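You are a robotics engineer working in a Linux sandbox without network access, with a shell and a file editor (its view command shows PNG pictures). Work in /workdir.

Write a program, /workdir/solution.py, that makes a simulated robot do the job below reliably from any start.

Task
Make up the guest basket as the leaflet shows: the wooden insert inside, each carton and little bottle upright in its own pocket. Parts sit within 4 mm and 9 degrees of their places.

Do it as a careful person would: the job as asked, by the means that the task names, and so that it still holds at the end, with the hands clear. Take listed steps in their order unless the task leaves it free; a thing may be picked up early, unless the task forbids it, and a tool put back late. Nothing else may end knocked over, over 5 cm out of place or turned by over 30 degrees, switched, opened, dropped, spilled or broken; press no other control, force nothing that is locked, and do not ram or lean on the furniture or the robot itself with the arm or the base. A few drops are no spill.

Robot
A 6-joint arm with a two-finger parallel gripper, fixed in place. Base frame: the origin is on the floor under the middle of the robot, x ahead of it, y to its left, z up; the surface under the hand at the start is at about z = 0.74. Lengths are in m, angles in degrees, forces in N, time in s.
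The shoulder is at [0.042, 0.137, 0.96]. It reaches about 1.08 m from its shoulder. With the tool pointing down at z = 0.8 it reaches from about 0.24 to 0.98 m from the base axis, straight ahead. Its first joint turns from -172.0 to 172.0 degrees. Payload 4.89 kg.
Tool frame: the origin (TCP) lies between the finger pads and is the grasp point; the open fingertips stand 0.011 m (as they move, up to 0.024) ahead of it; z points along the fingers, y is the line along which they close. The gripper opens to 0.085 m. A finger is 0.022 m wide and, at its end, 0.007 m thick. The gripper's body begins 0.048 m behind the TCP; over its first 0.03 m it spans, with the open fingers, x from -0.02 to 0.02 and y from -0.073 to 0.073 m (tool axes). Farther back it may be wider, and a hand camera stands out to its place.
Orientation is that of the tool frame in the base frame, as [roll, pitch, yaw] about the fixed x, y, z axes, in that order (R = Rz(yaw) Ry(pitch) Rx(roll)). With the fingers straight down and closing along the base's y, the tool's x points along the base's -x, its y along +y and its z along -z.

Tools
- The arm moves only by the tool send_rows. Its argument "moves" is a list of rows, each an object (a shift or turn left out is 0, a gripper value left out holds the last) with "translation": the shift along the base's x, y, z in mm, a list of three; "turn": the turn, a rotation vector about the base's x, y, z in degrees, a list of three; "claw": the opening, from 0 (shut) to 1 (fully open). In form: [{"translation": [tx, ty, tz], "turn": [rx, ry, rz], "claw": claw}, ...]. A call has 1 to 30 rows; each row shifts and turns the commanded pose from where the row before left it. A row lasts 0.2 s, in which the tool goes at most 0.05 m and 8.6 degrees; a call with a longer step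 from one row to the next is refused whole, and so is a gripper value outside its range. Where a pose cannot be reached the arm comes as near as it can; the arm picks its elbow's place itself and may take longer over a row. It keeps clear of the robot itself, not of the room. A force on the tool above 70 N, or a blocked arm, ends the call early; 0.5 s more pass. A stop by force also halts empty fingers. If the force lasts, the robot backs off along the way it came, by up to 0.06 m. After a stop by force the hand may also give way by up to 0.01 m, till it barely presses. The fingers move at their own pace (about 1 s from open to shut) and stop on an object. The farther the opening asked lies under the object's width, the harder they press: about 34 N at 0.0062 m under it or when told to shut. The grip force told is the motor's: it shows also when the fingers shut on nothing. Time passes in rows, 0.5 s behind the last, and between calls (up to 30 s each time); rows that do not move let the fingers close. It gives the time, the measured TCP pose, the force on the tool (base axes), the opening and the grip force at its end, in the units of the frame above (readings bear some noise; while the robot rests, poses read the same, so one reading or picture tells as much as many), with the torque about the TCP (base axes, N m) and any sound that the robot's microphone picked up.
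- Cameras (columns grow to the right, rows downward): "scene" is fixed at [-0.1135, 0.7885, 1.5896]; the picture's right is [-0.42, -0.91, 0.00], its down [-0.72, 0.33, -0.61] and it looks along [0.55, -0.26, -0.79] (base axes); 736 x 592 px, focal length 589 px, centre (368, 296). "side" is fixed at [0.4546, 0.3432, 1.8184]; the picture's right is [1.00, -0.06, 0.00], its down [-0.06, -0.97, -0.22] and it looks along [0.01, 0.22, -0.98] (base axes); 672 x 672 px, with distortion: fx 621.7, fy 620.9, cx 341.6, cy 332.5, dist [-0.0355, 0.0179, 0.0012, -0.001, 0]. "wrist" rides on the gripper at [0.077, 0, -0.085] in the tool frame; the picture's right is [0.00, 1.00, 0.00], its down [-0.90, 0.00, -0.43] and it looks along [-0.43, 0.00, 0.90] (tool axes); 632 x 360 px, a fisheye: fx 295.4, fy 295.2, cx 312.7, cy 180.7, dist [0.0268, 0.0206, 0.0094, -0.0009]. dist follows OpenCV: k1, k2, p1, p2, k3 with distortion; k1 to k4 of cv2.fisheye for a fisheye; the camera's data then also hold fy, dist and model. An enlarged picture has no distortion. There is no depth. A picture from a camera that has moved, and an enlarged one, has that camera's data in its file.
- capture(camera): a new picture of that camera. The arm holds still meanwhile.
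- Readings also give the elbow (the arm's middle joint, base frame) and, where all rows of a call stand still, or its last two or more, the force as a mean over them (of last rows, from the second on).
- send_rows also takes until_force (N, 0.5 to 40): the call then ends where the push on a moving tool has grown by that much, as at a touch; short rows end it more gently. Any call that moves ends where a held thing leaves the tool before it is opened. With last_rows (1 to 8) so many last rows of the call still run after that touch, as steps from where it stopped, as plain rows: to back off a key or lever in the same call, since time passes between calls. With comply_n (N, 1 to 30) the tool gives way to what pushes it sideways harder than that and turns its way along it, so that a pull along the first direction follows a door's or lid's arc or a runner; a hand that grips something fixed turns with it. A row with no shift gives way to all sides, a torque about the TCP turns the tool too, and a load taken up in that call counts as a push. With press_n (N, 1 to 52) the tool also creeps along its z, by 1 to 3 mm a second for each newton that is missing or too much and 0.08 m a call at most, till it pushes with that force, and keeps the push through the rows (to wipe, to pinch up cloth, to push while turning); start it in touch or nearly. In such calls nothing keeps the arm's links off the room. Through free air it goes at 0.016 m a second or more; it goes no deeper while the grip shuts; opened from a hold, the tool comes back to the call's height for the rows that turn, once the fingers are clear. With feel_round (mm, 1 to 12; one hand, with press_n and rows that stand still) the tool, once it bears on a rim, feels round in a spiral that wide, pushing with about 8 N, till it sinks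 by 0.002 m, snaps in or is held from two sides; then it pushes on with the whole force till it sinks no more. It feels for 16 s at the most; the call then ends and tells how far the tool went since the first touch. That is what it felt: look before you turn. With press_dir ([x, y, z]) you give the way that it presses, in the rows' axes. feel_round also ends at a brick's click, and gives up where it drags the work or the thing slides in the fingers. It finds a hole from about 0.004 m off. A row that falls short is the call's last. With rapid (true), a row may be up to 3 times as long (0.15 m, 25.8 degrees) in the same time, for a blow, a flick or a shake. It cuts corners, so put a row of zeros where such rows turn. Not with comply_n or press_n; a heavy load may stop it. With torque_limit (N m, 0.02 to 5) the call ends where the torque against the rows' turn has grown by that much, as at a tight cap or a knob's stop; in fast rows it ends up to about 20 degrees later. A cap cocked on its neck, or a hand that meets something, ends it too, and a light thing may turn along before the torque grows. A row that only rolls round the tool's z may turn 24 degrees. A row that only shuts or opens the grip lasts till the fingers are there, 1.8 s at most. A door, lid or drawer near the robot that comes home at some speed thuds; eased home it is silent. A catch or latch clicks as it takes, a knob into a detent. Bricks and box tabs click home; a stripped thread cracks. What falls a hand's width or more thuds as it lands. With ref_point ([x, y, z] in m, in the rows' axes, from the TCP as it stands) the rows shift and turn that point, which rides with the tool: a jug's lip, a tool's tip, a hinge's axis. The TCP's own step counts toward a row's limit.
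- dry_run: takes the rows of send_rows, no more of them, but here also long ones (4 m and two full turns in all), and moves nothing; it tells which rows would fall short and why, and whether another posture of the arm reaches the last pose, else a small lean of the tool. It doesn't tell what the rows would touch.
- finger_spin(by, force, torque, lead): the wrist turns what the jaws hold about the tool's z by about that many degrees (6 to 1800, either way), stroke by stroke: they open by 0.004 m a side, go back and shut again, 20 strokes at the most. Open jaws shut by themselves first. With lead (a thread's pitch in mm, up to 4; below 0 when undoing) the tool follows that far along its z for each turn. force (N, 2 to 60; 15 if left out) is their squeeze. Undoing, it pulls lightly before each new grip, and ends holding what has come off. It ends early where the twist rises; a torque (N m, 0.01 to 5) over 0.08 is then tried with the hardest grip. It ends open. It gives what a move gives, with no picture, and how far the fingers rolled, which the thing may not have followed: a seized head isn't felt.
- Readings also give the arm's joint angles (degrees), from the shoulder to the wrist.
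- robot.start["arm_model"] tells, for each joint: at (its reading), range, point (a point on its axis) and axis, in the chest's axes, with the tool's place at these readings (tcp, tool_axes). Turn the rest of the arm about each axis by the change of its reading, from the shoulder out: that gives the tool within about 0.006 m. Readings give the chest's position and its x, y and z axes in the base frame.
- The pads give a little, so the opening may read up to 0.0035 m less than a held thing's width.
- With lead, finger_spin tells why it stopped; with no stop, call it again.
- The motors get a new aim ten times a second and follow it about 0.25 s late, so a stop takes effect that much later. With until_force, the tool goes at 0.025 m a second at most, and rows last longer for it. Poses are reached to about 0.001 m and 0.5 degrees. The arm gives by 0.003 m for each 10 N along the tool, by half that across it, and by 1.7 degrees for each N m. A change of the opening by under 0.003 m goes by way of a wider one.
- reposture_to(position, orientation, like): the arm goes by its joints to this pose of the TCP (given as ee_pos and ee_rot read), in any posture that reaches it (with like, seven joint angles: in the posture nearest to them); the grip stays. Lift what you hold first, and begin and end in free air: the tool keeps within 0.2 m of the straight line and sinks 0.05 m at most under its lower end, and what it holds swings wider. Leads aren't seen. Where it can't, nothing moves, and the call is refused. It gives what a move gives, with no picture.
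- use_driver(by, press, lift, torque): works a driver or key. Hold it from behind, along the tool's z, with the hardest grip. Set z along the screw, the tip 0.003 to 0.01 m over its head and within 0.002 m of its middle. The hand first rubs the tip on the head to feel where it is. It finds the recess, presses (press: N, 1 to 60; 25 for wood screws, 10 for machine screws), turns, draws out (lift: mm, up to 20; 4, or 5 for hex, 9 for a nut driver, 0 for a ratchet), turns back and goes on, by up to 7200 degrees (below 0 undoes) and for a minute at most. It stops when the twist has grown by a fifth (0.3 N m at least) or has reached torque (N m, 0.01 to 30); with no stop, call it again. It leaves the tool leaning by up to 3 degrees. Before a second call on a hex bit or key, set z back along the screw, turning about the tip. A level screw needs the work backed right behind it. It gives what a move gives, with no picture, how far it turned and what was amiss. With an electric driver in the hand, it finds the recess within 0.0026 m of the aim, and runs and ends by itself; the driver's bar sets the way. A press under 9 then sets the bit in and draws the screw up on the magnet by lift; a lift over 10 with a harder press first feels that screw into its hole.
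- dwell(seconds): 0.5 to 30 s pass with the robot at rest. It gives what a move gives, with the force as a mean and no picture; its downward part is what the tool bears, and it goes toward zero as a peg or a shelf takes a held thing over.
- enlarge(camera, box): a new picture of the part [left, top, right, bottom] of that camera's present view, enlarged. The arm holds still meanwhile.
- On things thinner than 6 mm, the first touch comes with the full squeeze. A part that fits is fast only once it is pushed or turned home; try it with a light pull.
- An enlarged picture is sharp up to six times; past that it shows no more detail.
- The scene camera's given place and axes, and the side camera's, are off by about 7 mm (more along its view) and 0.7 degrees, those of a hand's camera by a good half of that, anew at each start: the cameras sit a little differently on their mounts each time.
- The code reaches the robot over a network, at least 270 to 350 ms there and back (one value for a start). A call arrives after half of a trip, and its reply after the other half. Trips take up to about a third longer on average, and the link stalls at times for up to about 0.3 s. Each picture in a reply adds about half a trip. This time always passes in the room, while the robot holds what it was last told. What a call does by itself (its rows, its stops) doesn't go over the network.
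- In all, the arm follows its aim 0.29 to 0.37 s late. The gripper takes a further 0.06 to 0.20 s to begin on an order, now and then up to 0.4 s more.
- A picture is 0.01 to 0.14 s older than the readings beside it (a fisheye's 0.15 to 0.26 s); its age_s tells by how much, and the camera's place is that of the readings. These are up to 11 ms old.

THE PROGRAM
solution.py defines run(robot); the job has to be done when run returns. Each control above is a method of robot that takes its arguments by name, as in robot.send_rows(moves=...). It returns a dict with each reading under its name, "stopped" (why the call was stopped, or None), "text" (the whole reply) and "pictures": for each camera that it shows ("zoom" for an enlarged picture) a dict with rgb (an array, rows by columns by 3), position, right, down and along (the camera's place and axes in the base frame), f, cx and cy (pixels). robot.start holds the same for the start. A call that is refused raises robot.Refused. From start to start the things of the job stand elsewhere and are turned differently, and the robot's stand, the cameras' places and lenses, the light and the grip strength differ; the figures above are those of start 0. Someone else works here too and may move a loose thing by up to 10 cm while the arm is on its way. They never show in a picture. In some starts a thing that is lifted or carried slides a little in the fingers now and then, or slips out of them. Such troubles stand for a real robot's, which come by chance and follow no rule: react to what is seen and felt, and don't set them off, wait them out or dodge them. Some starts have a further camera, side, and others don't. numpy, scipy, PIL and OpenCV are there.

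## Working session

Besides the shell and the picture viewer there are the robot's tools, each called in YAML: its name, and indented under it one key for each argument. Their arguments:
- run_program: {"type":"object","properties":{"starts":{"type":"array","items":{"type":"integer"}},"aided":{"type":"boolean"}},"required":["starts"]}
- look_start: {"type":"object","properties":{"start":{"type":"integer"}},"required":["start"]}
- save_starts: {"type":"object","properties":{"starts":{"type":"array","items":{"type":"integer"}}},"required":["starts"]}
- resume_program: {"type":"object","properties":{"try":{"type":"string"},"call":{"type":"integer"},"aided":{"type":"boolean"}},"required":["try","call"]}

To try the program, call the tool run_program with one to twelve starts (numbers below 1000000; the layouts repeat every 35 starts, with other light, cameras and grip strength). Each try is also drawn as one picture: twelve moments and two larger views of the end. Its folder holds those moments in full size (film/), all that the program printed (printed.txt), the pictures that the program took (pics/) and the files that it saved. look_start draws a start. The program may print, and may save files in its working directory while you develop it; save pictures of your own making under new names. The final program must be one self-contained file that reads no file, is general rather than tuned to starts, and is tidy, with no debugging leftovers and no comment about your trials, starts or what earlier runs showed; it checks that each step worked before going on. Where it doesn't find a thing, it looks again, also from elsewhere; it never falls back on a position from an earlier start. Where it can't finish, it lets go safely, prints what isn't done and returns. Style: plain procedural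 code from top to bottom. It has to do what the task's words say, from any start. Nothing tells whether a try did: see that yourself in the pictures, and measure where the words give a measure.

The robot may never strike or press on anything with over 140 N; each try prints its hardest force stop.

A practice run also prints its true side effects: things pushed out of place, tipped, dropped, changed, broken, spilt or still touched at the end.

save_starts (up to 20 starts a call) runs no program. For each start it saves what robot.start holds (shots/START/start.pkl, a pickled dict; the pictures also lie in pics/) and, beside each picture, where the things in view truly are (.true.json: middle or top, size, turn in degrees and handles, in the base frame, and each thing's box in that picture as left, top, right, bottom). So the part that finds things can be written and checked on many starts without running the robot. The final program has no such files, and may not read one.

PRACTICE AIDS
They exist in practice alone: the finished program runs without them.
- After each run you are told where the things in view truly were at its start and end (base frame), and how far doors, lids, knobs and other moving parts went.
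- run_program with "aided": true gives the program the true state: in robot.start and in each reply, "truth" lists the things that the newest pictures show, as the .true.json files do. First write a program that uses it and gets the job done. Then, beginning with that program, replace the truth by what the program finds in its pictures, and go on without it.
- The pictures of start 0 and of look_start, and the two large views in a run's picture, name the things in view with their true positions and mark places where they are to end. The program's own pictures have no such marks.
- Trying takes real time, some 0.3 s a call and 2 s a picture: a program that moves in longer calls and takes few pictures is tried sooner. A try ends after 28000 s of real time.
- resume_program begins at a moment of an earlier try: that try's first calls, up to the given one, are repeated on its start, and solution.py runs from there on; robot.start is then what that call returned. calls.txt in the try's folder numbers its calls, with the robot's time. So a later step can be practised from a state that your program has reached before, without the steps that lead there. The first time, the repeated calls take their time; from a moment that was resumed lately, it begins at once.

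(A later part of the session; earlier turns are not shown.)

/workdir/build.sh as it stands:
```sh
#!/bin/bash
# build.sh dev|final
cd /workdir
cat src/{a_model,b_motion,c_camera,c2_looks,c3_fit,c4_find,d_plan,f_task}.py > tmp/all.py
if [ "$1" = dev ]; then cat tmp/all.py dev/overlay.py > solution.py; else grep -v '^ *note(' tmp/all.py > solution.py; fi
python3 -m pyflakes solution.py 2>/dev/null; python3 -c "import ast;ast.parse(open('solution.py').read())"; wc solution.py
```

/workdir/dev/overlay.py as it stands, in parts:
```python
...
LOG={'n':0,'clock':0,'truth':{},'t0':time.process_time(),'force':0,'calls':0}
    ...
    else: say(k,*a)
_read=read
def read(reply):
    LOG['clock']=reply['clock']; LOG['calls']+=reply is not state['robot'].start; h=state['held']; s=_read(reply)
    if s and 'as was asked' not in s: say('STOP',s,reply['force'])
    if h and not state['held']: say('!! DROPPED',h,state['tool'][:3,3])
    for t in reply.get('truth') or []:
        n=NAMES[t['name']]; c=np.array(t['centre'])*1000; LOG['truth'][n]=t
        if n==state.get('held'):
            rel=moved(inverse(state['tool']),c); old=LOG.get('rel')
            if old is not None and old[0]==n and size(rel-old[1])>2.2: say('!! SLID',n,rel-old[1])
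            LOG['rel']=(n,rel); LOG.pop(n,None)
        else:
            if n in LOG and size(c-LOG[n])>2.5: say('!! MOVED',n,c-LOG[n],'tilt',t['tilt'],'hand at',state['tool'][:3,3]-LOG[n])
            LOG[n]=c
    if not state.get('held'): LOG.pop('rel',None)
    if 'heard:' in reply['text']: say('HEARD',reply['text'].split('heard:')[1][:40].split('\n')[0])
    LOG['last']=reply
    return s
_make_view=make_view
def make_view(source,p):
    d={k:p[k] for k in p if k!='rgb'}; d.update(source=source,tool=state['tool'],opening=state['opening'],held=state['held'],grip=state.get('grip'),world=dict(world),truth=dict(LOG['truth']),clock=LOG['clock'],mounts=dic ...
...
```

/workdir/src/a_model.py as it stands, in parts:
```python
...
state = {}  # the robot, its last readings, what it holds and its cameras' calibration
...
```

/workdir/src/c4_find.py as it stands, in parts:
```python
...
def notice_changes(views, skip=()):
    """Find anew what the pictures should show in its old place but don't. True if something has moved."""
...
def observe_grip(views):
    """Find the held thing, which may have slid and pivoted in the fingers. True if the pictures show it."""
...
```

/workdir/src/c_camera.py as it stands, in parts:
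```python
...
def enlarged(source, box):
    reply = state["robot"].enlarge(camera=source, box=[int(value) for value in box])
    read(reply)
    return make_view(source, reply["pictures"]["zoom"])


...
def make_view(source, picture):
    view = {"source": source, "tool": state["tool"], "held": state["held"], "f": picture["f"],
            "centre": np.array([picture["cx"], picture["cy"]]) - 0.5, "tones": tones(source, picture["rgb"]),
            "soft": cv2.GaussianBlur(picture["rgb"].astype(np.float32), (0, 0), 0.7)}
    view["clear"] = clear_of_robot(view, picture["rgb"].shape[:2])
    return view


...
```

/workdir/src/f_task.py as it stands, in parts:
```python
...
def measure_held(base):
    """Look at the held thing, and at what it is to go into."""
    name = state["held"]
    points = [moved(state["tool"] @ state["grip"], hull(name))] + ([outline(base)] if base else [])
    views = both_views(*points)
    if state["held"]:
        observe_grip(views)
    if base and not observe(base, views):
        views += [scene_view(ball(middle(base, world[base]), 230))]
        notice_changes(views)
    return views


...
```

run_program:
  starts: [0,5,8,11,17,19]
  aided: true

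```text
start 0: the program crashed; ended at 1 s after 1 calls; force stops 0; side effects: none; picture: runs/013_start0/film.png
truly, at the start (base frame, m): guest basket middle [0.331, 0.509, 0.784], turned 42.0 degrees; wooden insert middle [0.551, 0.697, 0.773], turned 168.0 degrees; guest soap carton middle [0.795, 0.534, 0.766], turned -25.0 degrees; shower cap carton middle [0.801, 0.309, 0.776], turned 144.0 degrees; dental kit carton middle [0.566, 0.417, 0.748], turned 28.0 degrees; comb carton middle [0.671, 0.501, 0.748], turned 16.0 degrees; guest shampoo miniature middle [0.312, 0.728, 0.767], turned 72.0 degrees; guest conditioner miniature middle [0.38, 0.761, 0.767], turned 102.0 degrees; guest bath gel miniature middle [0.177, 0.841, 0.767], turned -32.0 degrees; guest lotion miniature middle [0.218, 0.881, 0.767], turned -39.0 degrees
truly, at the end (base frame, m): guest basket middle [0.331, 0.509, 0.784], turned 42.0 degrees; wooden insert middle [0.551, 0.697, 0.773], turned 168.0 degrees; guest soap carton middle [0.795, 0.534, 0.766], turned -25.0 degrees; shower cap carton middle [0.801, 0.309, 0.776], turned 144.0 degrees; dental kit carton middle [0.566, 0.417, 0.748], turned 28.0 degrees; comb carton middle [0.671, 0.501, 0.748], turned 16.0 degrees; guest shampoo miniature middle [0.312, 0.728, 0.767], turned 72.0 degrees; guest conditioner miniature middle [0.38, 0.761, 0.767], turned 102.0 degrees; guest bath gel miniature middle [0.177, 0.841, 0.767], turned -32.0 degrees; guest lotion miniature middle [0.218, 0.881, 0.767], turned -39.0 degrees
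Traceback (most recent call last):
  File "solution.py", line 1608, in run
    try: _run(robot)
         ~~~~^^^^^^^
  File "solution.py", line 1545, in run
    take_stock()
    ~~~~~~~~~~^^
  File "solution.py", line 1308, in take_stock
    overview, views = scene_view(), []
                      ~~~~~~~~~~^^
  File "solution.py", line 463, in scene_view
    return enlarged("scene", [0, 0, columns, rows])
  File "solution.py", line 449, in enlarged
    read(reply)
    ~~~~^^^^^^^
  File "solution.py", line 1577, in read
    LOG['clock']=reply['clock']; LOG['calls']+=reply is not state['robot'].start; h=state['held']; s=_read(reply)
                 ~~~~~^^^^^^^^^
KeyError: 'clock'

start 5: the program crashed; ended at 0 s after 1 calls; force stops 0; side effects: none; picture: runs/013_start5/film.png
truly, at the start (base frame, m): guest basket middle [0.6, 0.622, 0.784], turned 119.0 degrees; wooden insert middle [0.429, 0.934, 0.773], turned 86.0 degrees; guest soap carton middle [0.594, 0.311, 0.766], turned 10.0 degrees; shower cap carton middle [0.828, 0.474, 0.776], turned -84.0 degrees; dental kit carton middle [0.723, 0.306, 0.748], turned 48.0 degrees; comb carton middle [0.767, 0.363, 0.748], turned 45.0 degrees; guest shampoo miniature middle [0.337, 0.637, 0.767], turned -158.0 degrees; guest conditioner miniature middle [0.42, 0.729, 0.767], turned 129.0 degrees; guest bath gel miniature middle [0.245, 0.535, 0.767], turned 100.0 degrees; guest lotion miniature middle [0.289, 0.661, 0.767], turned -166.0 degrees
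truly, at the end (base frame, m): guest basket middle [0.6, 0.622, 0.784], turned 119.0 degrees; wooden insert middle [0.429, 0.934, 0.773], turned 86.0 degrees; guest soap carton middle [0.594, 0.311, 0.766], turned 10.0 degrees; shower cap carton middle [0.828, 0.474, 0.776], turned -84.0 degrees; dental kit carton middle [0.723, 0.306, 0.748], turned 48.0 degrees; comb carton middle [0.767, 0.363, 0.748], turned 45.0 degrees; guest shampoo miniature middle [0.337, 0.637, 0.767], turned -158.0 degrees; guest conditioner miniature middle [0.42, 0.729, 0.767], turned 129.0 degrees; guest bath gel miniature middle [0.245, 0.535, 0.767], turned 100.0 degrees; guest lotion miniature middle [0.289, 0.661, 0.767], turned -166.0 degrees
Traceback (most recent call last):
  File "solution.py", line 1608, in run
    try: _run(robot)
         ~~~~^^^^^^^
  File "solution.py", line 1545, in run
    take_stock()
    ~~~~~~~~~~^^
  File "solution.py", line 1308, in take_stock
    overview, views = scene_view(), []
                      ~~~~~~~~~~^^
  File "solution.py", line 463, in scene_view
    return enlarged("scene", [0, 0, columns, rows])
  File "solution.py", line 449, in enlarged
    read(reply)
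    ~~~~^^^^^^^
  File "solution.py", line 1577, in read
    LOG['clock']=reply['clock']; LOG['calls']+=reply is not state['robot'].start; h=state['held']; s=_read(reply)
                 ~~~~~^^^^^^^^^
KeyError: 'clock'

start 8: the program crashed; ended at 1 s after 1 calls; force stops 0; side effects: none; picture: runs/013_start8/film.png
truly, at the start (base frame, m): guest basket middle [0.538, 0.474, 0.784], turned -34.0 degrees; wooden insert middle [0.39, 0.674, 0.773], turned -38.0 degrees; guest soap carton middle [0.733, 0.375, 0.766], turned -102.0 degrees; shower cap carton middle [0.818, 0.162, 0.776], turned 121.0 degrees; dental kit carton middle [0.534, 0.194, 0.748], turned 31.0 degrees; comb carton middle [0.698, 0.263, 0.748], turned 51.0 degrees; guest shampoo miniature middle [0.309, 0.376, 0.767], turned -15.0 degrees; guest conditioner miniature middle [0.263, 0.76, 0.767], turned -141.0 degrees; guest bath gel miniature middle [0.286, 0.569, 0.767], turned 67.0 degrees; guest lotion miniature middle [0.184, 0.727, 0.767], turned 50.0 degrees
truly, at the end (base frame, m): guest basket middle [0.538, 0.474, 0.784], turned -34.0 degrees; wooden insert middle [0.39, 0.674, 0.773], turned -38.0 degrees; guest soap carton middle [0.733, 0.375, 0.766], turned -102.0 degrees; shower cap carton middle [0.818, 0.162, 0.776], turned 121.0 degrees; dental kit carton middle [0.534, 0.194, 0.748], turned 31.0 degrees; comb carton middle [0.698, 0.263, 0.748], turned 51.0 degrees; guest shampoo miniature middle [0.309, 0.376, 0.767], turned -15.0 degrees; guest conditioner miniature middle [0.263, 0.76, 0.767], turned -141.0 degrees; guest bath gel miniature middle [0.286, 0.569, 0.767], turned 67.0 degrees; guest lotion miniature middle [0.184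, 0.727, 0.767], turned 50.0 degrees
Traceback (most recent call last):
  File "solution.py", line 1608, in run
    try: _run(robot)
         ~~~~^^^^^^^
  File "solution.py", line 1545, in run
    take_stock()
    ~~~~~~~~~~^^
  File "solution.py", line 1308, in take_stock
    overview, views = scene_view(), []
                      ~~~~~~~~~~^^
  File "solution.py", line 463, in scene_view
    return enlarged("scene", [0, 0, columns, rows])
  File "solution.py", line 449, in enlarged
    read(reply)
    ~~~~^^^^^^^
  File "solution.py", line 1577, in read
    LOG['clock']=reply['clock']; LOG['calls']+=reply is not state['robot'].start; h=state['held']; s=_read(reply)
                 ~~~~~^^^^^^^^^
KeyError: 'clock'

start 11: the program crashed; ended at 1 s after 1 calls; force stops 0; side effects: none; picture: runs/013_start11/film.png
truly, at the start (base frame, m): guest basket middle [0.312, 0.434, 0.784], turned -136.0 degrees; wooden insert middle [0.375, 0.773, 0.773], turned -45.0 degrees; guest soap carton middle [0.721, 0.422, 0.766], turned 112.0 degrees; shower cap carton middle [0.843, 0.606, 0.776], turned -87.0 degrees; dental kit carton middle [0.517, 0.3, 0.748], turned 14.0 degrees; comb carton middle [0.651, 0.353, 0.748], turned 61.0 degrees; guest shampoo miniature middle [0.238, 0.593, 0.767], turned -101.0 degrees; guest conditioner miniature middle [0.535, 0.592, 0.767], turned 163.0 degrees; guest bath gel miniature middle [0.154, 0.693, 0.767], turned -114.0 degrees; guest lotion miniature middle [0.508, 0.666, 0.767], turned -36.0 degrees
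truly, at the end (base frame, m): guest basket middle [0.312, 0.434, 0.784], turned -136.0 degrees; wooden insert middle [0.375, 0.773, 0.773], turned -45.0 degrees; guest soap carton middle [0.721, 0.422, 0.766], turned 112.0 degrees; shower cap carton middle [0.843, 0.606, 0.776], turned -87.0 degrees; dental kit carton middle [0.517, 0.3, 0.748], turned 14.0 degrees; comb carton middle [0.651, 0.353, 0.748], turned 61.0 degrees; guest shampoo miniature middle [0.238, 0.593, 0.767], turned -101.0 degrees; guest conditioner miniature middle [0.535, 0.592, 0.767], turned 163.0 degrees; guest bath gel miniature middle [0.154, 0.693, 0.767], turned -114.0 degrees; guest lotion miniature middle [0.508, 0.666, 0.767], turned -36.0 degrees
Traceback (most recent call last):
  File "solution.py", line 1608, in run
    try: _run(robot)
         ~~~~^^^^^^^
  File "solution.py", line 1545, in run
    take_stock()
    ~~~~~~~~~~^^
  File "solution.py", line 1308, in take_stock
    overview, views = scene_view(), []
                      ~~~~~~~~~~^^
  File "solution.py", line 463, in scene_view
    return enlarged("scene", [0, 0, columns, rows])
  File "solution.py", line 449, in enlarged
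    read(reply)
    ~~~~^^^^^^^
  File "solution.py", line 1577, in read
    LOG['clock']=reply['clock']; LOG['calls']+=reply is not state['robot'].start; h=state['held']; s=_read(reply)
                 ~~~~~^^^^^^^^^
KeyError: 'clock'

start 17: the program crashed; ended at 0 s after 1 calls; force stops 0; side effects: none; picture: runs/013_start17/film.png
truly, at the start (base frame, m): guest basket middle [0.551, 0.542, 0.784], turned -45.0 degrees; wooden insert middle [0.128, 0.782, 0.773], turned 60.0 degrees; guest soap carton middle [0.604, 0.726, 0.766], turned -71.0 degrees; shower cap carton middle [0.829, 0.476, 0.776], turned 36.0 degrees; dental kit carton middle [0.614, 0.255, 0.748], turned 72.0 degrees; comb carton middle [0.719, 0.341, 0.748], turned 41.0 degrees; guest shampoo miniature middle [0.442, 0.679, 0.767], turned -64.0 degrees; guest conditioner miniature middle [0.377, 0.775, 0.767], turned -29.0 degrees; guest bath gel miniature middle [0.461, 0.379, 0.767], turned 55.0 degrees; guest lotion miniature middle [0.321, 0.61, 0.767], turned 53.0 degrees
truly, at the end (base frame, m): guest basket middle [0.551, 0.542, 0.784], turned -45.0 degrees; wooden insert middle [0.128, 0.782, 0.773], turned 60.0 degrees; guest soap carton middle [0.604, 0.726, 0.766], turned -71.0 degrees; shower cap carton middle [0.829, 0.476, 0.776], turned 36.0 degrees; dental kit carton middle [0.614, 0.255, 0.748], turned 72.0 degrees; comb carton middle [0.719, 0.341, 0.748], turned 41.0 degrees; guest shampoo miniature middle [0.442, 0.679, 0.767], turned -64.0 degrees; guest conditioner miniature middle [0.377, 0.775, 0.767], turned -29.0 degrees; guest bath gel miniature middle [0.461, 0.379, 0.767], turned 55.0 degrees; guest lotion miniature middle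 [0.321, 0.61, 0.767], turned 53.0 degrees
Traceback (most recent call last):
  File "solution.py", line 1608, in run
    try: _run(robot)
         ~~~~^^^^^^^
  File "solution.py", line 1545, in run
    take_stock()
    ~~~~~~~~~~^^
  File "solution.py", line 1308, in take_stock
    overview, views = scene_view(), []
                      ~~~~~~~~~~^^
  File "solution.py", line 463, in scene_view
    return enlarged("scene", [0, 0, columns, rows])
  File "solution.py", line 449, in enlarged
    read(reply)
    ~~~~^^^^^^^
  File "solution.py", line 1577, in read
    LOG['clock']=reply['clock']; LOG['calls']+=reply is not state['robot'].start; h=state['held']; s=_read(reply)
                 ~~~~~^^^^^^^^^
KeyError: 'clock'

start 19: the program crashed; ended at 0 s after 1 calls; force stops 0; side effects: none; picture: runs/013_start19/film.png
truly, at the start (base frame, m): guest basket middle [0.355, 0.539, 0.784], turned -135.0 degrees; wooden insert middle [0.161, 0.866, 0.773], turned 80.0 degrees; guest soap carton middle [0.818, 0.599, 0.766], turned 26.0 degrees; shower cap carton middle [0.498, 0.346, 0.776], turned -148.0 degrees; dental kit carton middle [0.55, 0.401, 0.748], turned 50.0 degrees; comb carton middle [0.689, 0.492, 0.748], turned 29.0 degrees; guest shampoo miniature middle [0.434, 0.726, 0.767], turned 23.0 degrees; guest conditioner miniature middle [0.181, 0.623, 0.767], turned -175.0 degrees; guest bath gel miniature middle [0.238, 0.704, 0.767], turned -132.0 degrees; guest lotion miniature middle [0.108, 0.528, 0.767], turned 118.0 degrees
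truly, at the end (base frame, m): guest basket middle [0.355, 0.539, 0.784], turned -135.0 degrees; wooden insert middle [0.161, 0.866, 0.773], turned 80.0 degrees; guest soap carton middle [0.818, 0.599, 0.766], turned 26.0 degrees; shower cap carton middle [0.498, 0.346, 0.776], turned -148.0 degrees; dental kit carton middle [0.55, 0.401, 0.748], turned 50.0 degrees; comb carton middle [0.689, 0.492, 0.748], turned 29.0 degrees; guest shampoo miniature middle [0.434, 0.726, 0.767], turned 23.0 degrees; guest conditioner miniature middle [0.181, 0.623, 0.767], turned -175.0 degrees; guest bath gel miniature middle [0.238, 0.704, 0.767], turned -132.0 degrees; guest lotion miniature middle [0.108, 0.528, 0.767], turned 118.0 degrees
Traceback (most recent call last):
  File "solution.py", line 1608, in run
    try: _run(robot)
         ~~~~^^^^^^^
  File "solution.py", line 1545, in run
    take_stock()
    ~~~~~~~~~~^^
  File "solution.py", line 1308, in take_stock
    overview, views = scene_view(), []
                      ~~~~~~~~~~^^
  File "solution.py", line 463, in scene_view
    return enlarged("scene", [0, 0, columns, rows])
  File "solution.py", line 449, in enlarged
    read(reply)
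    ~~~~^^^^^^^
  File "solution.py", line 1577, in read
    LOG['clock']=reply['clock']; LOG['calls']+=reply is not state['robot'].start; h=state['held']; s=_read(reply)
                 ~~~~~^^^^^^^^^
KeyError: 'clock'
```

```bash
cd /workdir && rm -rf runs/013_* && python3 - <<'E'
p='src/c_camera.py'; s=open(p).read()
s=s.replace('''    read(reply)
    return make_view(source, reply''','''    return make_view(source, reply''')
open(p,'w').write(s)
p='src/f_task.py'; s=open(p).read()
s=s.replace('''    if state["held"]:
        observe_grip(views)
''','''    if not observe_grip(views):
        read(state["robot"].dwell(seconds=0.5))
''').replace('''        notice_changes(views)
    return views
''','''        notice_changes(views)
''')
open(p,'w').write(s)
p='dev/overlay.py'; s=open(p).read()
a=s.index('    for t in reply.get('); b=s.index("    if 'heard:'")
body=s[a:b]
s=s[:a]+'    _truth(reply)\n'+s[b:]
s=s.replace('_read=read\n','def _truth(reply):\n'+body+'_read=read\n')
s=s.replace('_make_view=make_view\n','''def enlarged(source,box):
    reply=state["robot"].enlarge(camera=source, box=[int(value) for value in box]); LOG['calls']+=1; _truth(reply)
    return make_view(source, reply["pictures"]["zoom"])
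_make_view=make_view
''')
open(p,'w').write(s)
E
./build.sh dev
```

```text
 1614  9706 77146 solution.py
```

run_program:
  starts: [0]
  aided: true

```text
start 0: the program ran to its end; ended at 2985 s after 1473 calls; force stops 0; side effects: none; picture: runs/014_start0/film.png
truly, at the start (base frame, m): guest basket middle [0.331, 0.509, 0.784], turned 42.0 degrees; wooden insert middle [0.551, 0.697, 0.773], turned 168.0 degrees; guest soap carton middle [0.795, 0.534, 0.766], turned -25.0 degrees; shower cap carton middle [0.801, 0.309, 0.776], turned 144.0 degrees; dental kit carton middle [0.566, 0.417, 0.748], turned 28.0 degrees; comb carton middle [0.671, 0.501, 0.748], turned 16.0 degrees; guest shampoo miniature middle [0.312, 0.728, 0.767], turned 72.0 degrees; guest conditioner miniature middle [0.38, 0.761, 0.767], turned 102.0 degrees; guest bath gel miniature middle [0.177, 0.841, 0.767], turned -32.0 degrees; guest lotion miniature middle [0.218, 0.881, 0.767], turned -39.0 degrees
truly, at the end (base frame, m): guest basket middle [0.274, 0.456, 0.784], turned 65.0 degrees; wooden insert middle [0.273, 0.457, 0.778], turned 65.0 degrees; guest soap carton middle [0.246, 0.425, 0.775], turned 66.0 degrees; shower cap carton middle [0.267, 0.759, 0.776], turned -105.0 degrees; dental kit carton middle [0.22, 0.457, 0.845], turned 65.0 degrees; comb carton middle [0.448, 0.7, 0.755], turned -153.0 degrees; guest shampoo miniature middle [0.274, 0.404, 0.776], turned 89.0 degrees; guest conditioner miniature middle [0.311, 0.422, 0.776], turned 101.0 degrees; guest bath gel miniature middle [0.324, 0.451, 0.776], turned -37.0 degrees; guest lotion miniature middle [0.315, 0.49, 0.776], turned -14.0 degrees
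Not in place: shampoo, conditioner, shower cap, comb
```

```bash
cd /workdir; wc runs/014_start0/log.txt; head -150 runs/014_start0/log.txt | cut -c1-190
```

```text
  924 16533 87563 runs/014_start0/log.txt
[ 23.1  13   2]    observe leaflet r 0.71 sh 0.82 of 5 (0.71)   <take_stock #6
[ 23.1  13   3]    observe basket r 0.66 sh 1.00 of 5 (0.65)  err [-0.3  3.8  0. ] tilt 0.0/0 <<<<< <take_stock #6
[ 23.1  13   7]    observe insert r 0.44 sh 1.00 of 10 (0.44)  err [3.3 2.6 0. ] tilt 0.0/0 <<<<< <take_stock #6
[ 52.1  25   8]    observe leaflet r 0.78 sh 0.82 of 1 (0.78) change 1.8mm 0.0deg  <take_stock #12
[ 52.1  25   9]    observe basket r 0.68 sh 1.00 of 1 (0.68) change 0.2mm 0.1deg err [-0.1  3.8  0. ] tilt 0.0/0 <<<<< <take_stock #12
[ 52.1  25  19]    observe insert r 0.47 sh 1.00 of 10 (0.47)  err [5.3 2.6 0. ] tilt 0.0/0 <<<<< <take_stock #12
[ 85.8  37  19]    observe leaflet r 0.77 sh 0.81 of 1 (0.77) change 0.3mm 0.1deg  <take_stock #18
[ 85.8  37  20]    observe basket r 0.71 sh 1.00 of 1 (0.71) change 2.0mm 0.5deg err [1.8 4.4 0. ] tilt 0.0/0 <<<<< <take_stock #18
[ 85.8  37  28]    observe insert r 0.52 sh 1.00 of 10 (0.52)  err [5.  2.3 0. ] tilt 0.0/0 <<<<< <take_stock #18
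[ 85.8  37  29]    observe leaflet r 0.84 sh 0.80 of 1 (0.84) change 5.0mm 0.2deg  <take_stock #18
[ 85.8  37  29]    observe basket r 0.94 sh 1.00 of 1 (0.94) change 0.0mm 0.0deg err [-0.1  0.  -0. ] tilt 0.0/0 <take_stock #18
[ 85.8  37  29]    observe insert r 0.90 sh 1.00 of 1 (0.90) change 0.0mm 0.0deg err [ 0.2  0.5 -0. ] tilt 0.0/0 <take_stock #18
[ 85.8  37  31]    observe comb r 0.94 sh 1.00 of 6 (0.15)  err [ 0.1  0.2 -0.1] tilt 90.0/90 <take_stock #18
[ 85.8  37  33]    observe dental kit r 0.94 sh 1.00 of 6 (0.13)  err [0.5 0.2 0.4] tilt 90.0/90 <take_stock #18
[ 85.8  37  34]    observe shower cap r 0.93 sh 1.00 of 4 (0.17)  err [ 0.4  0.1 -0.1] tilt 0.0/0 <take_stock #18
[ 85.8  37  36]    observe soap r 0.86 sh 1.00 of 6 (0.18)  err [-0.3 -0.2 -0.1] tilt 0.0/0 <take_stock #18
[ 85.8  37  37]    observe shampoo r 0.86 sh 1.00 of 6 (0.11)  err [ 0.3 -0.6  0.5] tilt 0.0/0 <take_stock #18
[ 85.8  37  38]    observe conditioner r 0.85 sh 1.00 of 6 (0.09)  err [-0.3  0.1  0.5] tilt 0.0/0 <take_stock #18
[ 85.8  37  40]    observe bath gel r 0.80 sh 1.00 of 6 (0.20)  err [0.3 0.3 0.5] tilt 0.0/0 <take_stock #18
[ 85.8  37  41]    observe lotion r 0.77 sh 1.00 of 6 (0.10)  err [0.3 0.3 0.5] tilt 0.0/0 <take_stock #18
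[ 85.8  37  42]    observe leaflet r 0.84 sh 0.80 of 1 (0.84) change 0.2mm 0.0deg  <take_stock #18
[ 85.8  37  42]    observe basket r 0.94 sh 1.00 of 1 (0.94) change 0.0mm 0.0deg err [-0.1  0.1 -0. ] tilt 0.0/0 <take_stock #18
[ 85.8  37  42]    observe insert r 0.90 sh 1.00 of 1 (0.90) change 0.1mm 0.0deg err [ 0.2  0.4 -0. ] tilt 0.0/0 <take_stock #18
[ 85.8  37  42]    observe comb r 0.99 sh 1.00 of 1 (0.99) change 0.5mm 0.5deg err [ 0.5  0.3 -0.9] tilt 89.6/90 <take_stock #18
[ 85.8  37  43]    observe dental kit r 0.98 sh 1.00 of 1 (0.98) change 0.4mm 0.7deg err [ 0.9  0.4 -0.9] tilt 89.5/90 <take_stock #18
[ 85.8  37  43]    observe shower cap r 0.96 sh 1.00 of 1 (0.96) change 0.0mm 0.0deg err [ 0.4  0.1 -0.1] tilt 0.0/0 <take_stock #18
[ 85.8  37  43]    observe soap r 0.89 sh 1.00 of 1 (0.89) change 0.1mm 0.0deg err [-0.3 -0.3 -0.1] tilt 0.0/0 <take_stock #18
[ 85.8  37  43]    observe shampoo r 0.90 sh 1.00 of 1 (0.90) change 0.0mm 0.0deg err [ 0.3 -0.6  0.5] tilt 0.0/0 <take_stock #18
[ 85.8  37  43]    observe conditioner r 0.90 sh 1.00 of 1 (0.90) change 0.0mm 0.0deg err [-0.2  0.   0.5] tilt 0.0/0 <take_stock #18
[ 85.8  37  43]    observe bath gel r 0.84 sh 1.00 of 1 (0.84) change 0.0mm 0.0deg err [0.4 0.3 0.5] tilt 0.0/0 <take_stock #18
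[ 85.8  37  43]    observe lotion r 0.81 sh 1.00 of 1 (0.81) change 0.0mm 0.0deg err [0.3 0.2 0.5] tilt 0.0/0 <take_stock #18
[ 85.8  37  43] next insert True 0
[ 85.8  37  44] plan insert home cost 2.8 tilt 0 w 19.0 32.0 at [ 0.  12.  70.4] back [ 0.  0. 30.]
[116.0  40  45]    observe insert r 0.88 sh 0.98 of 1 (0.88) change 0.7mm 0.2deg err [-0.  -0.2 -0. ] tilt 0.0/0 <take #20
[126.6  47  45]    observe insert r 0.87 sh 0.83 of 1 (0.87) change 0.1mm 0.0deg err [ 0.1 -0.2 -0. ] tilt 0.0/0 <take #22
[144.9  58  45] take insert True opening 18.7
[144.9  58  45] lower insert 23.95 288.54 126.01 False
[150.7  61  46]    grip insert r 0.75 sh 0.55 of 3 (0.75) change 0.9mm 1.1deg err [0.8 0.  0.8] tilt 1.2/0 <measure_held #24
[150.7  61  46]    observe basket r 0.84 sh 0.81 of 1 (0.84) change 0.5mm 0.2deg err [-0.6  0.3 -0. ] tilt 0.0/0 <measure_held #24
[150.7  61  46] lower insert 97.81 1.74 1.21 False
[160.4  68  46]    grip insert r 0.76 sh 0.55 of 3 (0.76) change 0.2mm 0.2deg err [-0.1 -0.6  0.9] tilt 0.4/1 <measure_held #26
[160.4  68  46]    observe basket r 0.84 sh 0.75 of 1 (0.84) change 0.3mm 0.1deg err [-0.3  0.4 -0. ] tilt 0.0/0 <measure_held #26
[160.4  68  46] lower insert 68.86 2.25 0.38 False
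[171.8  75  47]    grip insert r 0.76 sh 0.55 of 3 (0.76) change 0.7mm 0.4deg err [-0.3  0.4 -0.1] tilt 0.1/0 <measure_held #28
[171.8  75  47]    observe basket r 0.86 sh 0.88 of 1 (0.86) change 0.9mm 0.2deg err [-0.1  0.1 -0. ] tilt 0.0/0 <measure_held #28
[171.8  75  47] lower insert 0.94 0.27 0.22 True
[179.1  80  48]    observe insert r 0.91 sh 0.88 of 1 (0.91) change 0.5mm 0.6deg err [ 0.4  0.4 -0. ] tilt 0.0/0 <let_go #30
[179.1  80  48] next shampoo True 0
[179.1  80  48] plan shampoo home cost 0.1 tilt 0 w 23.6 36.6 at [ 0.   0.  61.2] back [ 0.  0. 30.]
[186.0  83  48]    observe shampoo r 0.86 sh 1.00 of 1 (0.86) change 0.5mm 0.0deg err [ 0.3 -0.1  0.5] tilt 0.0/0 <take #32
[194.2  88  48]    observe shampoo r 0.88 sh 1.00 of 1 (0.88) change 0.1mm 0.0deg err [ 0.3 -0.1  0.5] tilt 0.0/0 <take #34
[212.0  99  48] take shampoo True opening 23.3
[212.0  99  48] lower shampoo 20.15 268.14 6.64 False
[216.0 102  49]    grip shampoo r 0.84 sh 0.59 of 3 (0.84) change 0.9mm 0.5deg err [0.3 0.  0.2] tilt 0.6/1 <measure_held #36
[216.0 102  49]    observe insert r 0.88 sh 0.82 of 1 (0.88) change 0.1mm 0.0deg err [ 0.6  0.3 -0. ] tilt 0.0/0 <measure_held #36
[216.0 102  49] lower shampoo 94.66 1.72 0.65 False
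[225.7 108  49]    grip shampoo r 0.73 sh 0.60 of 4 (0.73) change 0.2mm 0.0deg err [ 0.  -0.5 -0.2] tilt 0.4/1 <measure_held #38
[225.7 108  50]    observe insert r 0.87 sh 0.72 of 1 (0.87) change 0.1mm 0.0deg err [ 0.4  0.4 -0. ] tilt 0.0/0 <measure_held #38
[225.7 108  50] lower shampoo 27.29 1.07 0.54 False
[232.3 112  50]    grip shampoo r 0.58 sh 0.32 of 6 (0.55) change 4.0mm 6.3deg err [ 2.3  2.5 -2.1] tilt 6.3/0 <<<<< <measure_held #40
[232.3 112  50]    observe insert r 0.86 sh 0.66 of 1 (0.86) change 0.2mm 0.0deg err [ 0.6  0.3 -0. ] tilt 0.0/0 <measure_held #40
[232.3 112  50] lower shampoo -1.44 7.29 6.31 True
[235.9 115  51]    grip shampoo r 0.76 sh 0.60 of 4 (0.76) change 3.7mm 6.2deg err [ 0.2 -0.7  0.2] tilt 0.2/1 <measure_held #42
[235.9 115  51]    observe insert r 0.88 sh 0.74 of 1 (0.88) change 0.1mm 0.0deg err [ 0.5  0.3 -0. ] tilt 0.0/0 <measure_held #42
[235.9 115  51] lower shampoo 31.65 1.15 0.44 False
[246.5 122  51]    grip shampoo r 0.59 sh 0.35 of 6 (0.57) change 4.5mm 13.6deg err [1.9 3.3 0.5] tilt 13.9/0 <<<<< <measure_held #44
[246.5 122  51]    observe insert r 0.86 sh 0.67 of 1 (0.86) change 0.0mm 0.0deg err [ 0.5  0.3 -0. ] tilt 0.0/0 <measure_held #44
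[246.5 122  52] lower shampoo 0.82 10.51 20.6 True
[250.2 125  52]    grip shampoo r 0.73 sh 0.60 of 4 (0.57) change 4.5mm 14.0deg err [-0.2  0.3  0.4] tilt 0.1/0 <measure_held #46
[250.2 125  52]    observe insert r 0.88 sh 0.71 of 1 (0.88) change 0.2mm 0.1deg err [ 0.3 -0.6 -0. ] tilt 0.0/0 <measure_held #46
[250.2 125  52] lower shampoo 27.89 1.15 0.29 False
[260.9 132  53]    grip shampoo r 0.54 sh 0.32 of 6 (0.54) change 1.9mm 0.9deg err [ 0.1  0.5 -2.2] tilt 0.6/0 <measure_held #48
[260.9 132  53]    observe insert r 0.86 sh 0.65 of 1 (0.86) change 0.7mm 0.3deg err [ 0.1  0.1 -0. ] tilt 0.0/0 <measure_held #48
[260.9 132  53] lower shampoo -1.65 1.54 0.85 True
[268.1 137  53]    observe shampoo r 0.70 sh 0.72 of 1 (0.70) change 0.9mm 0.3deg err [ 0.4 -0.   0.5] tilt 0.3/0 <let_go #50
[268.1 137  53] next conditioner True 0
[268.1 137  53] plan conditioner home cost 0.2 tilt 0 w 23.6 36.6 at [ 0.   0.  61.2] back [ 0.  0. 30.]
[272.6 140  53]    observe conditioner r 0.89 sh 1.00 of 1 (0.89) change 0.1mm 0.0deg err [-0.3  0.   0.5] tilt 0.0/0 <take #52
[279.3 144  54]    observe conditioner r 0.90 sh 1.00 of 1 (0.90) change 0.1mm 0.0deg err [-0.2 -0.1  0.5] tilt 0.0/0 <take #54
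[297.3 155  54] take conditioner True opening 23.2
[297.3 155  54] lower conditioner 19.25 298.99 24.86 False
[301.6 158  54]    grip conditioner r 0.81 sh 0.61 of 4 (0.81) change 0.8mm 0.5deg err [0.1 0.  0.1] tilt 1.0/1 <measure_held #56
[301.6 158  55]    observe insert r 0.92 sh 0.85 of 1 (0.92) change 0.1mm 0.0deg err [ 0.1 -0.  -0. ] tilt 0.0/0 <measure_held #56
[301.6 158  55] lower conditioner 92.6 5.14 1.0 False
[312.6 165  55]    grip conditioner r 0.78 sh 0.61 of 4 (0.78) change 0.5mm 0.2deg err [-0.5 -0.2  0.7] tilt 0.3/0 <measure_held #58
[312.6 165  55]    observe insert r 0.91 sh 0.71 of 1 (0.91) change 0.2mm 0.0deg err [-0.  0. -0.] tilt 0.0/0 <measure_held #58
[312.6 165  55] lower conditioner 30.19 1.33 0.4 False
[323.2 172  56]    grip conditioner r 0.63 sh 0.35 of 6 (0.63) change 1.7mm 3.1deg err [ 0.3 -0.5 -1.4] tilt 3.3/1 <measure_held #60
[323.2 172  56]    observe insert r 0.89 sh 0.68 of 1 (0.89) change 0.3mm 0.1deg err [ 0.2  0.  -0. ] tilt 0.0/0 <measure_held #60
[323.2 172  56] lower conditioner -0.85 1.23 3.32 True
[330.2 177  56]    observe conditioner r 0.76 sh 0.72 of 1 (0.76) change 1.0mm 0.4deg err [ 0.6 -0.7  0.6] tilt 0.4/0 <let_go #62
[330.2 177  56] next bath gel True 0
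[330.2 177  56] plan bath gel home cost 0.0 tilt 0 w 23.6 36.6 at [ 0.   0.  61.2] back [ 0.  0. 30.]
[335.2 180  57]    observe bath gel r 0.76 sh 1.00 of 1 (0.76) change 0.1mm 0.0deg err [0.3 0.2 0.5] tilt 0.0/0 <take #64
[344.6 186  57]    observe bath gel r 0.81 sh 1.00 of 1 (0.81) change 0.0mm 0.0deg err [0.2 0.2 0.5] tilt 0.0/0 <take #66
[362.8 197  57] take bath gel True opening 23.0
[362.8 197  57] lower bath gel 22.55 406.47 32.08 False
[367.7 200  58]    grip bath gel r 0.75 sh 0.59 of 4 (0.75) change 0.8mm 0.3deg err [-0.4 -0.7 -0.4] tilt 0.3/0 <measure_held #68
[367.7 200  58]    observe insert r 0.91 sh 0.89 of 1 (0.91) change 0.1mm 0.0deg err [ 0.2 -0.  -0. ] tilt 0.0/0 <measure_held #68
[367.7 200  58] lower bath gel 92.09 1.5 0.36 False
[377.5 206  58]    grip bath gel r 0.66 sh 0.54 of 4 (0.66) change 0.1mm 0.1deg err [ 0.1 -0.3  0. ] tilt 0.3/1 <measure_held #70
[377.5 206  58]    observe insert r 0.90 sh 0.80 of 1 (0.90) change 0.1mm 0.0deg err [ 0.2  0.  -0. ] tilt 0.0/0 <measure_held #70
[377.5 206  59] lower bath gel 28.52 1.87 0.42 False
[387.0 212  59]    grip bath gel r 0.54 sh 0.25 of 6 (0.54) change 0.7mm 2.0deg err [ 0.4 -0.  -1.3] tilt 2.2/1 <measure_held #72
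[387.0 212  59]    observe insert r 0.89 sh 0.69 of 1 (0.89) change 0.2mm 0.0deg err [ 0. -0. -0.] tilt 0.0/0 <measure_held #72
[387.0 212  59] lower bath gel -0.74 1.71 2.2 True
[394.1 217  59]    observe bath gel r 0.72 sh 0.72 of 1 (0.72) change 0.6mm 0.5deg err [ 0.6 -0.   0.6] tilt 0.5/0 <let_go #74
[394.1 217  59] next lotion True 0
[394.1 217  60] plan lotion home cost 0.4 tilt 0 w 23.6 36.6 at [ 0.   0.  61.2] back [ 0.  0. 30.]
[399.4 220  60]    observe lotion r 0.82 sh 1.00 of 1 (0.82) change 0.3mm 0.0deg err [0.1 0.  0.5] tilt 0.0/0 <take #76
[410.1 227  60]    observe lotion r 0.79 sh 1.00 of 1 (0.79) change 0.1mm 0.0deg err [ 0.1 -0.1  0.5] tilt 0.0/0 <take #78
[428.1 238  60] take lotion True opening 23.6
[428.1 238  60] lower lotion 20.75 392.31 1.76 False
[433.0 241  61]    grip lotion r 0.73 sh 0.65 of 4 (0.73) change 0.4mm 0.2deg err [ 0.7 -0.3 -0.2] tilt 0.6/1 <measure_held #80
[433.0 241  61]    observe insert r 0.90 sh 0.95 of 1 (0.90) change 0.2mm 0.0deg err [ 0.2 -0.1 -0. ] tilt 0.0/0 <measure_held #80
[433.0 241  61] lower lotion 91.3 1.22 0.65 False
[442.6 247  61]    grip lotion r 0.61 sh 0.64 of 6 (0.61) change 0.7mm 0.4deg err [ 0.4 -0.3  0.1] tilt 0.5/0 <measure_held #82
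[442.6 247  62]    observe insert r 0.90 sh 0.88 of 1 (0.90) change 0.3mm 0.0deg err [-0.  0. -0.] tilt 0.0/0 <measure_held #82
[442.6 247  62] lower lotion 30.62 0.51 0.57 False
[453.3 254  62]    grip lotion r 0.52 sh 0.35 of 6 (0.45) change 4.5mm 12.0deg err [-1.1 -4.3  0.6] tilt 11.9/0 <<<<< <measure_held #84
[453.3 254  62]    observe insert r 0.88 sh 0.66 of 1 (0.88) change 0.1mm 0.0deg err [-0. -0. -0.] tilt 0.0/0 <measure_held #84
[453.3 254  62] lower lotion 1.66 9.8 18.91 True
[456.9 257  63]    grip lotion r 0.60 sh 0.63 of 6 (0.60) change 4.6mm 11.8deg err [ 0.2 -0.4 -0. ] tilt 0.6/1 <measure_held #86
[456.9 257  63]    observe insert r 0.90 sh 0.86 of 1 (0.90) change 0.1mm 0.0deg err [-0.1  0.  -0. ] tilt 0.0/0 <measure_held #86
[456.9 257  63] lower lotion 27.47 0.55 0.63 False
[467.5 264  63]    grip lotion r 0.45 sh 0.36 of 6 (0.45) change 2.5mm 0.5deg err [ 0.7  1.5 -1.6] tilt 0.6/0 <measure_held #88
[470.4 265  64]    observe insert r 0.88 sh 0.67 of 1 (0.88) change 0.4mm 0.2deg err [ 0.3 -0.1 -0. ] tilt 0.0/0 <measure_held #88
[470.4 265  64] lower lotion -0.14 0.7 0.21 True
[476.4 270  64]    observe lotion r 0.70 sh 0.72 of 1 (0.70) change 0.9mm 0.9deg err [-0.2  0.1  0.7] tilt 0.9/0 <let_go #90
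[476.4 270  64] next soap True 0
[476.4 270  66] plan soap home cost 5.0 tilt 15 w 17.8 30.8 at [-9.2 -0.  59.6] back [ 0.  0. 30.]
[483.5 273  66]    observe soap r 0.89 sh 1.00 of 1 (0.89) change 0.2mm 0.2deg err [-0.5 -0.4 -0.1] tilt 0.0/0 <take #92
[494.3 280  66]    observe soap r 0.90 sh 1.00 of 1 (0.90) change 0.1mm 0.0deg err [-0.5 -0.4 -0.1] tilt 0.0/0 <take #94
[512.4 291  66] take soap True opening 18.0
[512.4 291  66] lower soap 20.3 505.52 67.03 False
[517.8 294  67]    grip soap r 0.91 sh 0.70 of 3 (0.91) change 0.6mm 0.7deg err [-0.2  0.2  0.8] tilt 0.8/0 <measure_held #96
[517.8 294  67]    observe insert r 0.87 sh 0.80 of 1 (0.87) change 0.1mm 0.1deg err [ 0.2 -0.1 -0. ] tilt 0.0/0 <measure_held #96
[517.8 294  67] lower soap 94.89 3.9 0.85 False
[524.7 298  67]    grip soap r 0.79 sh 0.69 of 4 (0.79) change 0.4mm 0.6deg err [-0.2 -0.8  0.3] tilt 0.6/1 <measure_held #98
[524.7 298  68]    observe insert r 0.85 sh 0.53 of 1 (0.85) change 0.0mm 0.1deg err [ 0.2 -0.1 -0. ] tilt 0.0/0 <measure_held #98
[524.7 298  68] lower soap 27.37 2.47 0.58 False
[535.3 305  68]    grip soap r 0.81 sh 0.40 of 4 (0.81) change 0.5mm 0.3deg err [-0.3 -0.5  0.2] tilt 0.5/1 <measure_held #100
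[535.3 305  68]    observe insert r 0.86 sh 0.49 of 1 (0.86) change 0.2mm 0.2deg err [ 0.3 -0.2 -0. ] tilt 0.0/0 <measure_held #100
[535.3 305  68] lower soap 0.33 0.32 0.49 True
[542.7 310  69]    observe soap r 0.81 sh 0.79 of 1 (0.81) change 0.5mm 0.4deg err [-0.2 -0.2 -0.2] tilt 0.3/0 <let_go #102
[542.7 310  69] next shower cap True 0
[542.7 310  69] plan shower cap home cost 1.3 tilt 0 w 17.8 30.8 at [ 0.  0. 88.] back [ 0.  0. 30.]
[548.3 313  69]    observe shower cap r 0.91 sh 1.00 of 1 (0.91) change 0.2mm 0.2deg err [ 0.2  0.1 -0.1] tilt 0.0/0 <take #104
[558.9 320  70]    observe shower cap r 0.89 sh 1.00 of 1 (0.89) change 0.1mm 0.1deg err [ 0.3  0.1 -0.1] tilt 0.0/0 <take #106
[568.9 325  70] take shower cap True opening 17.8
```

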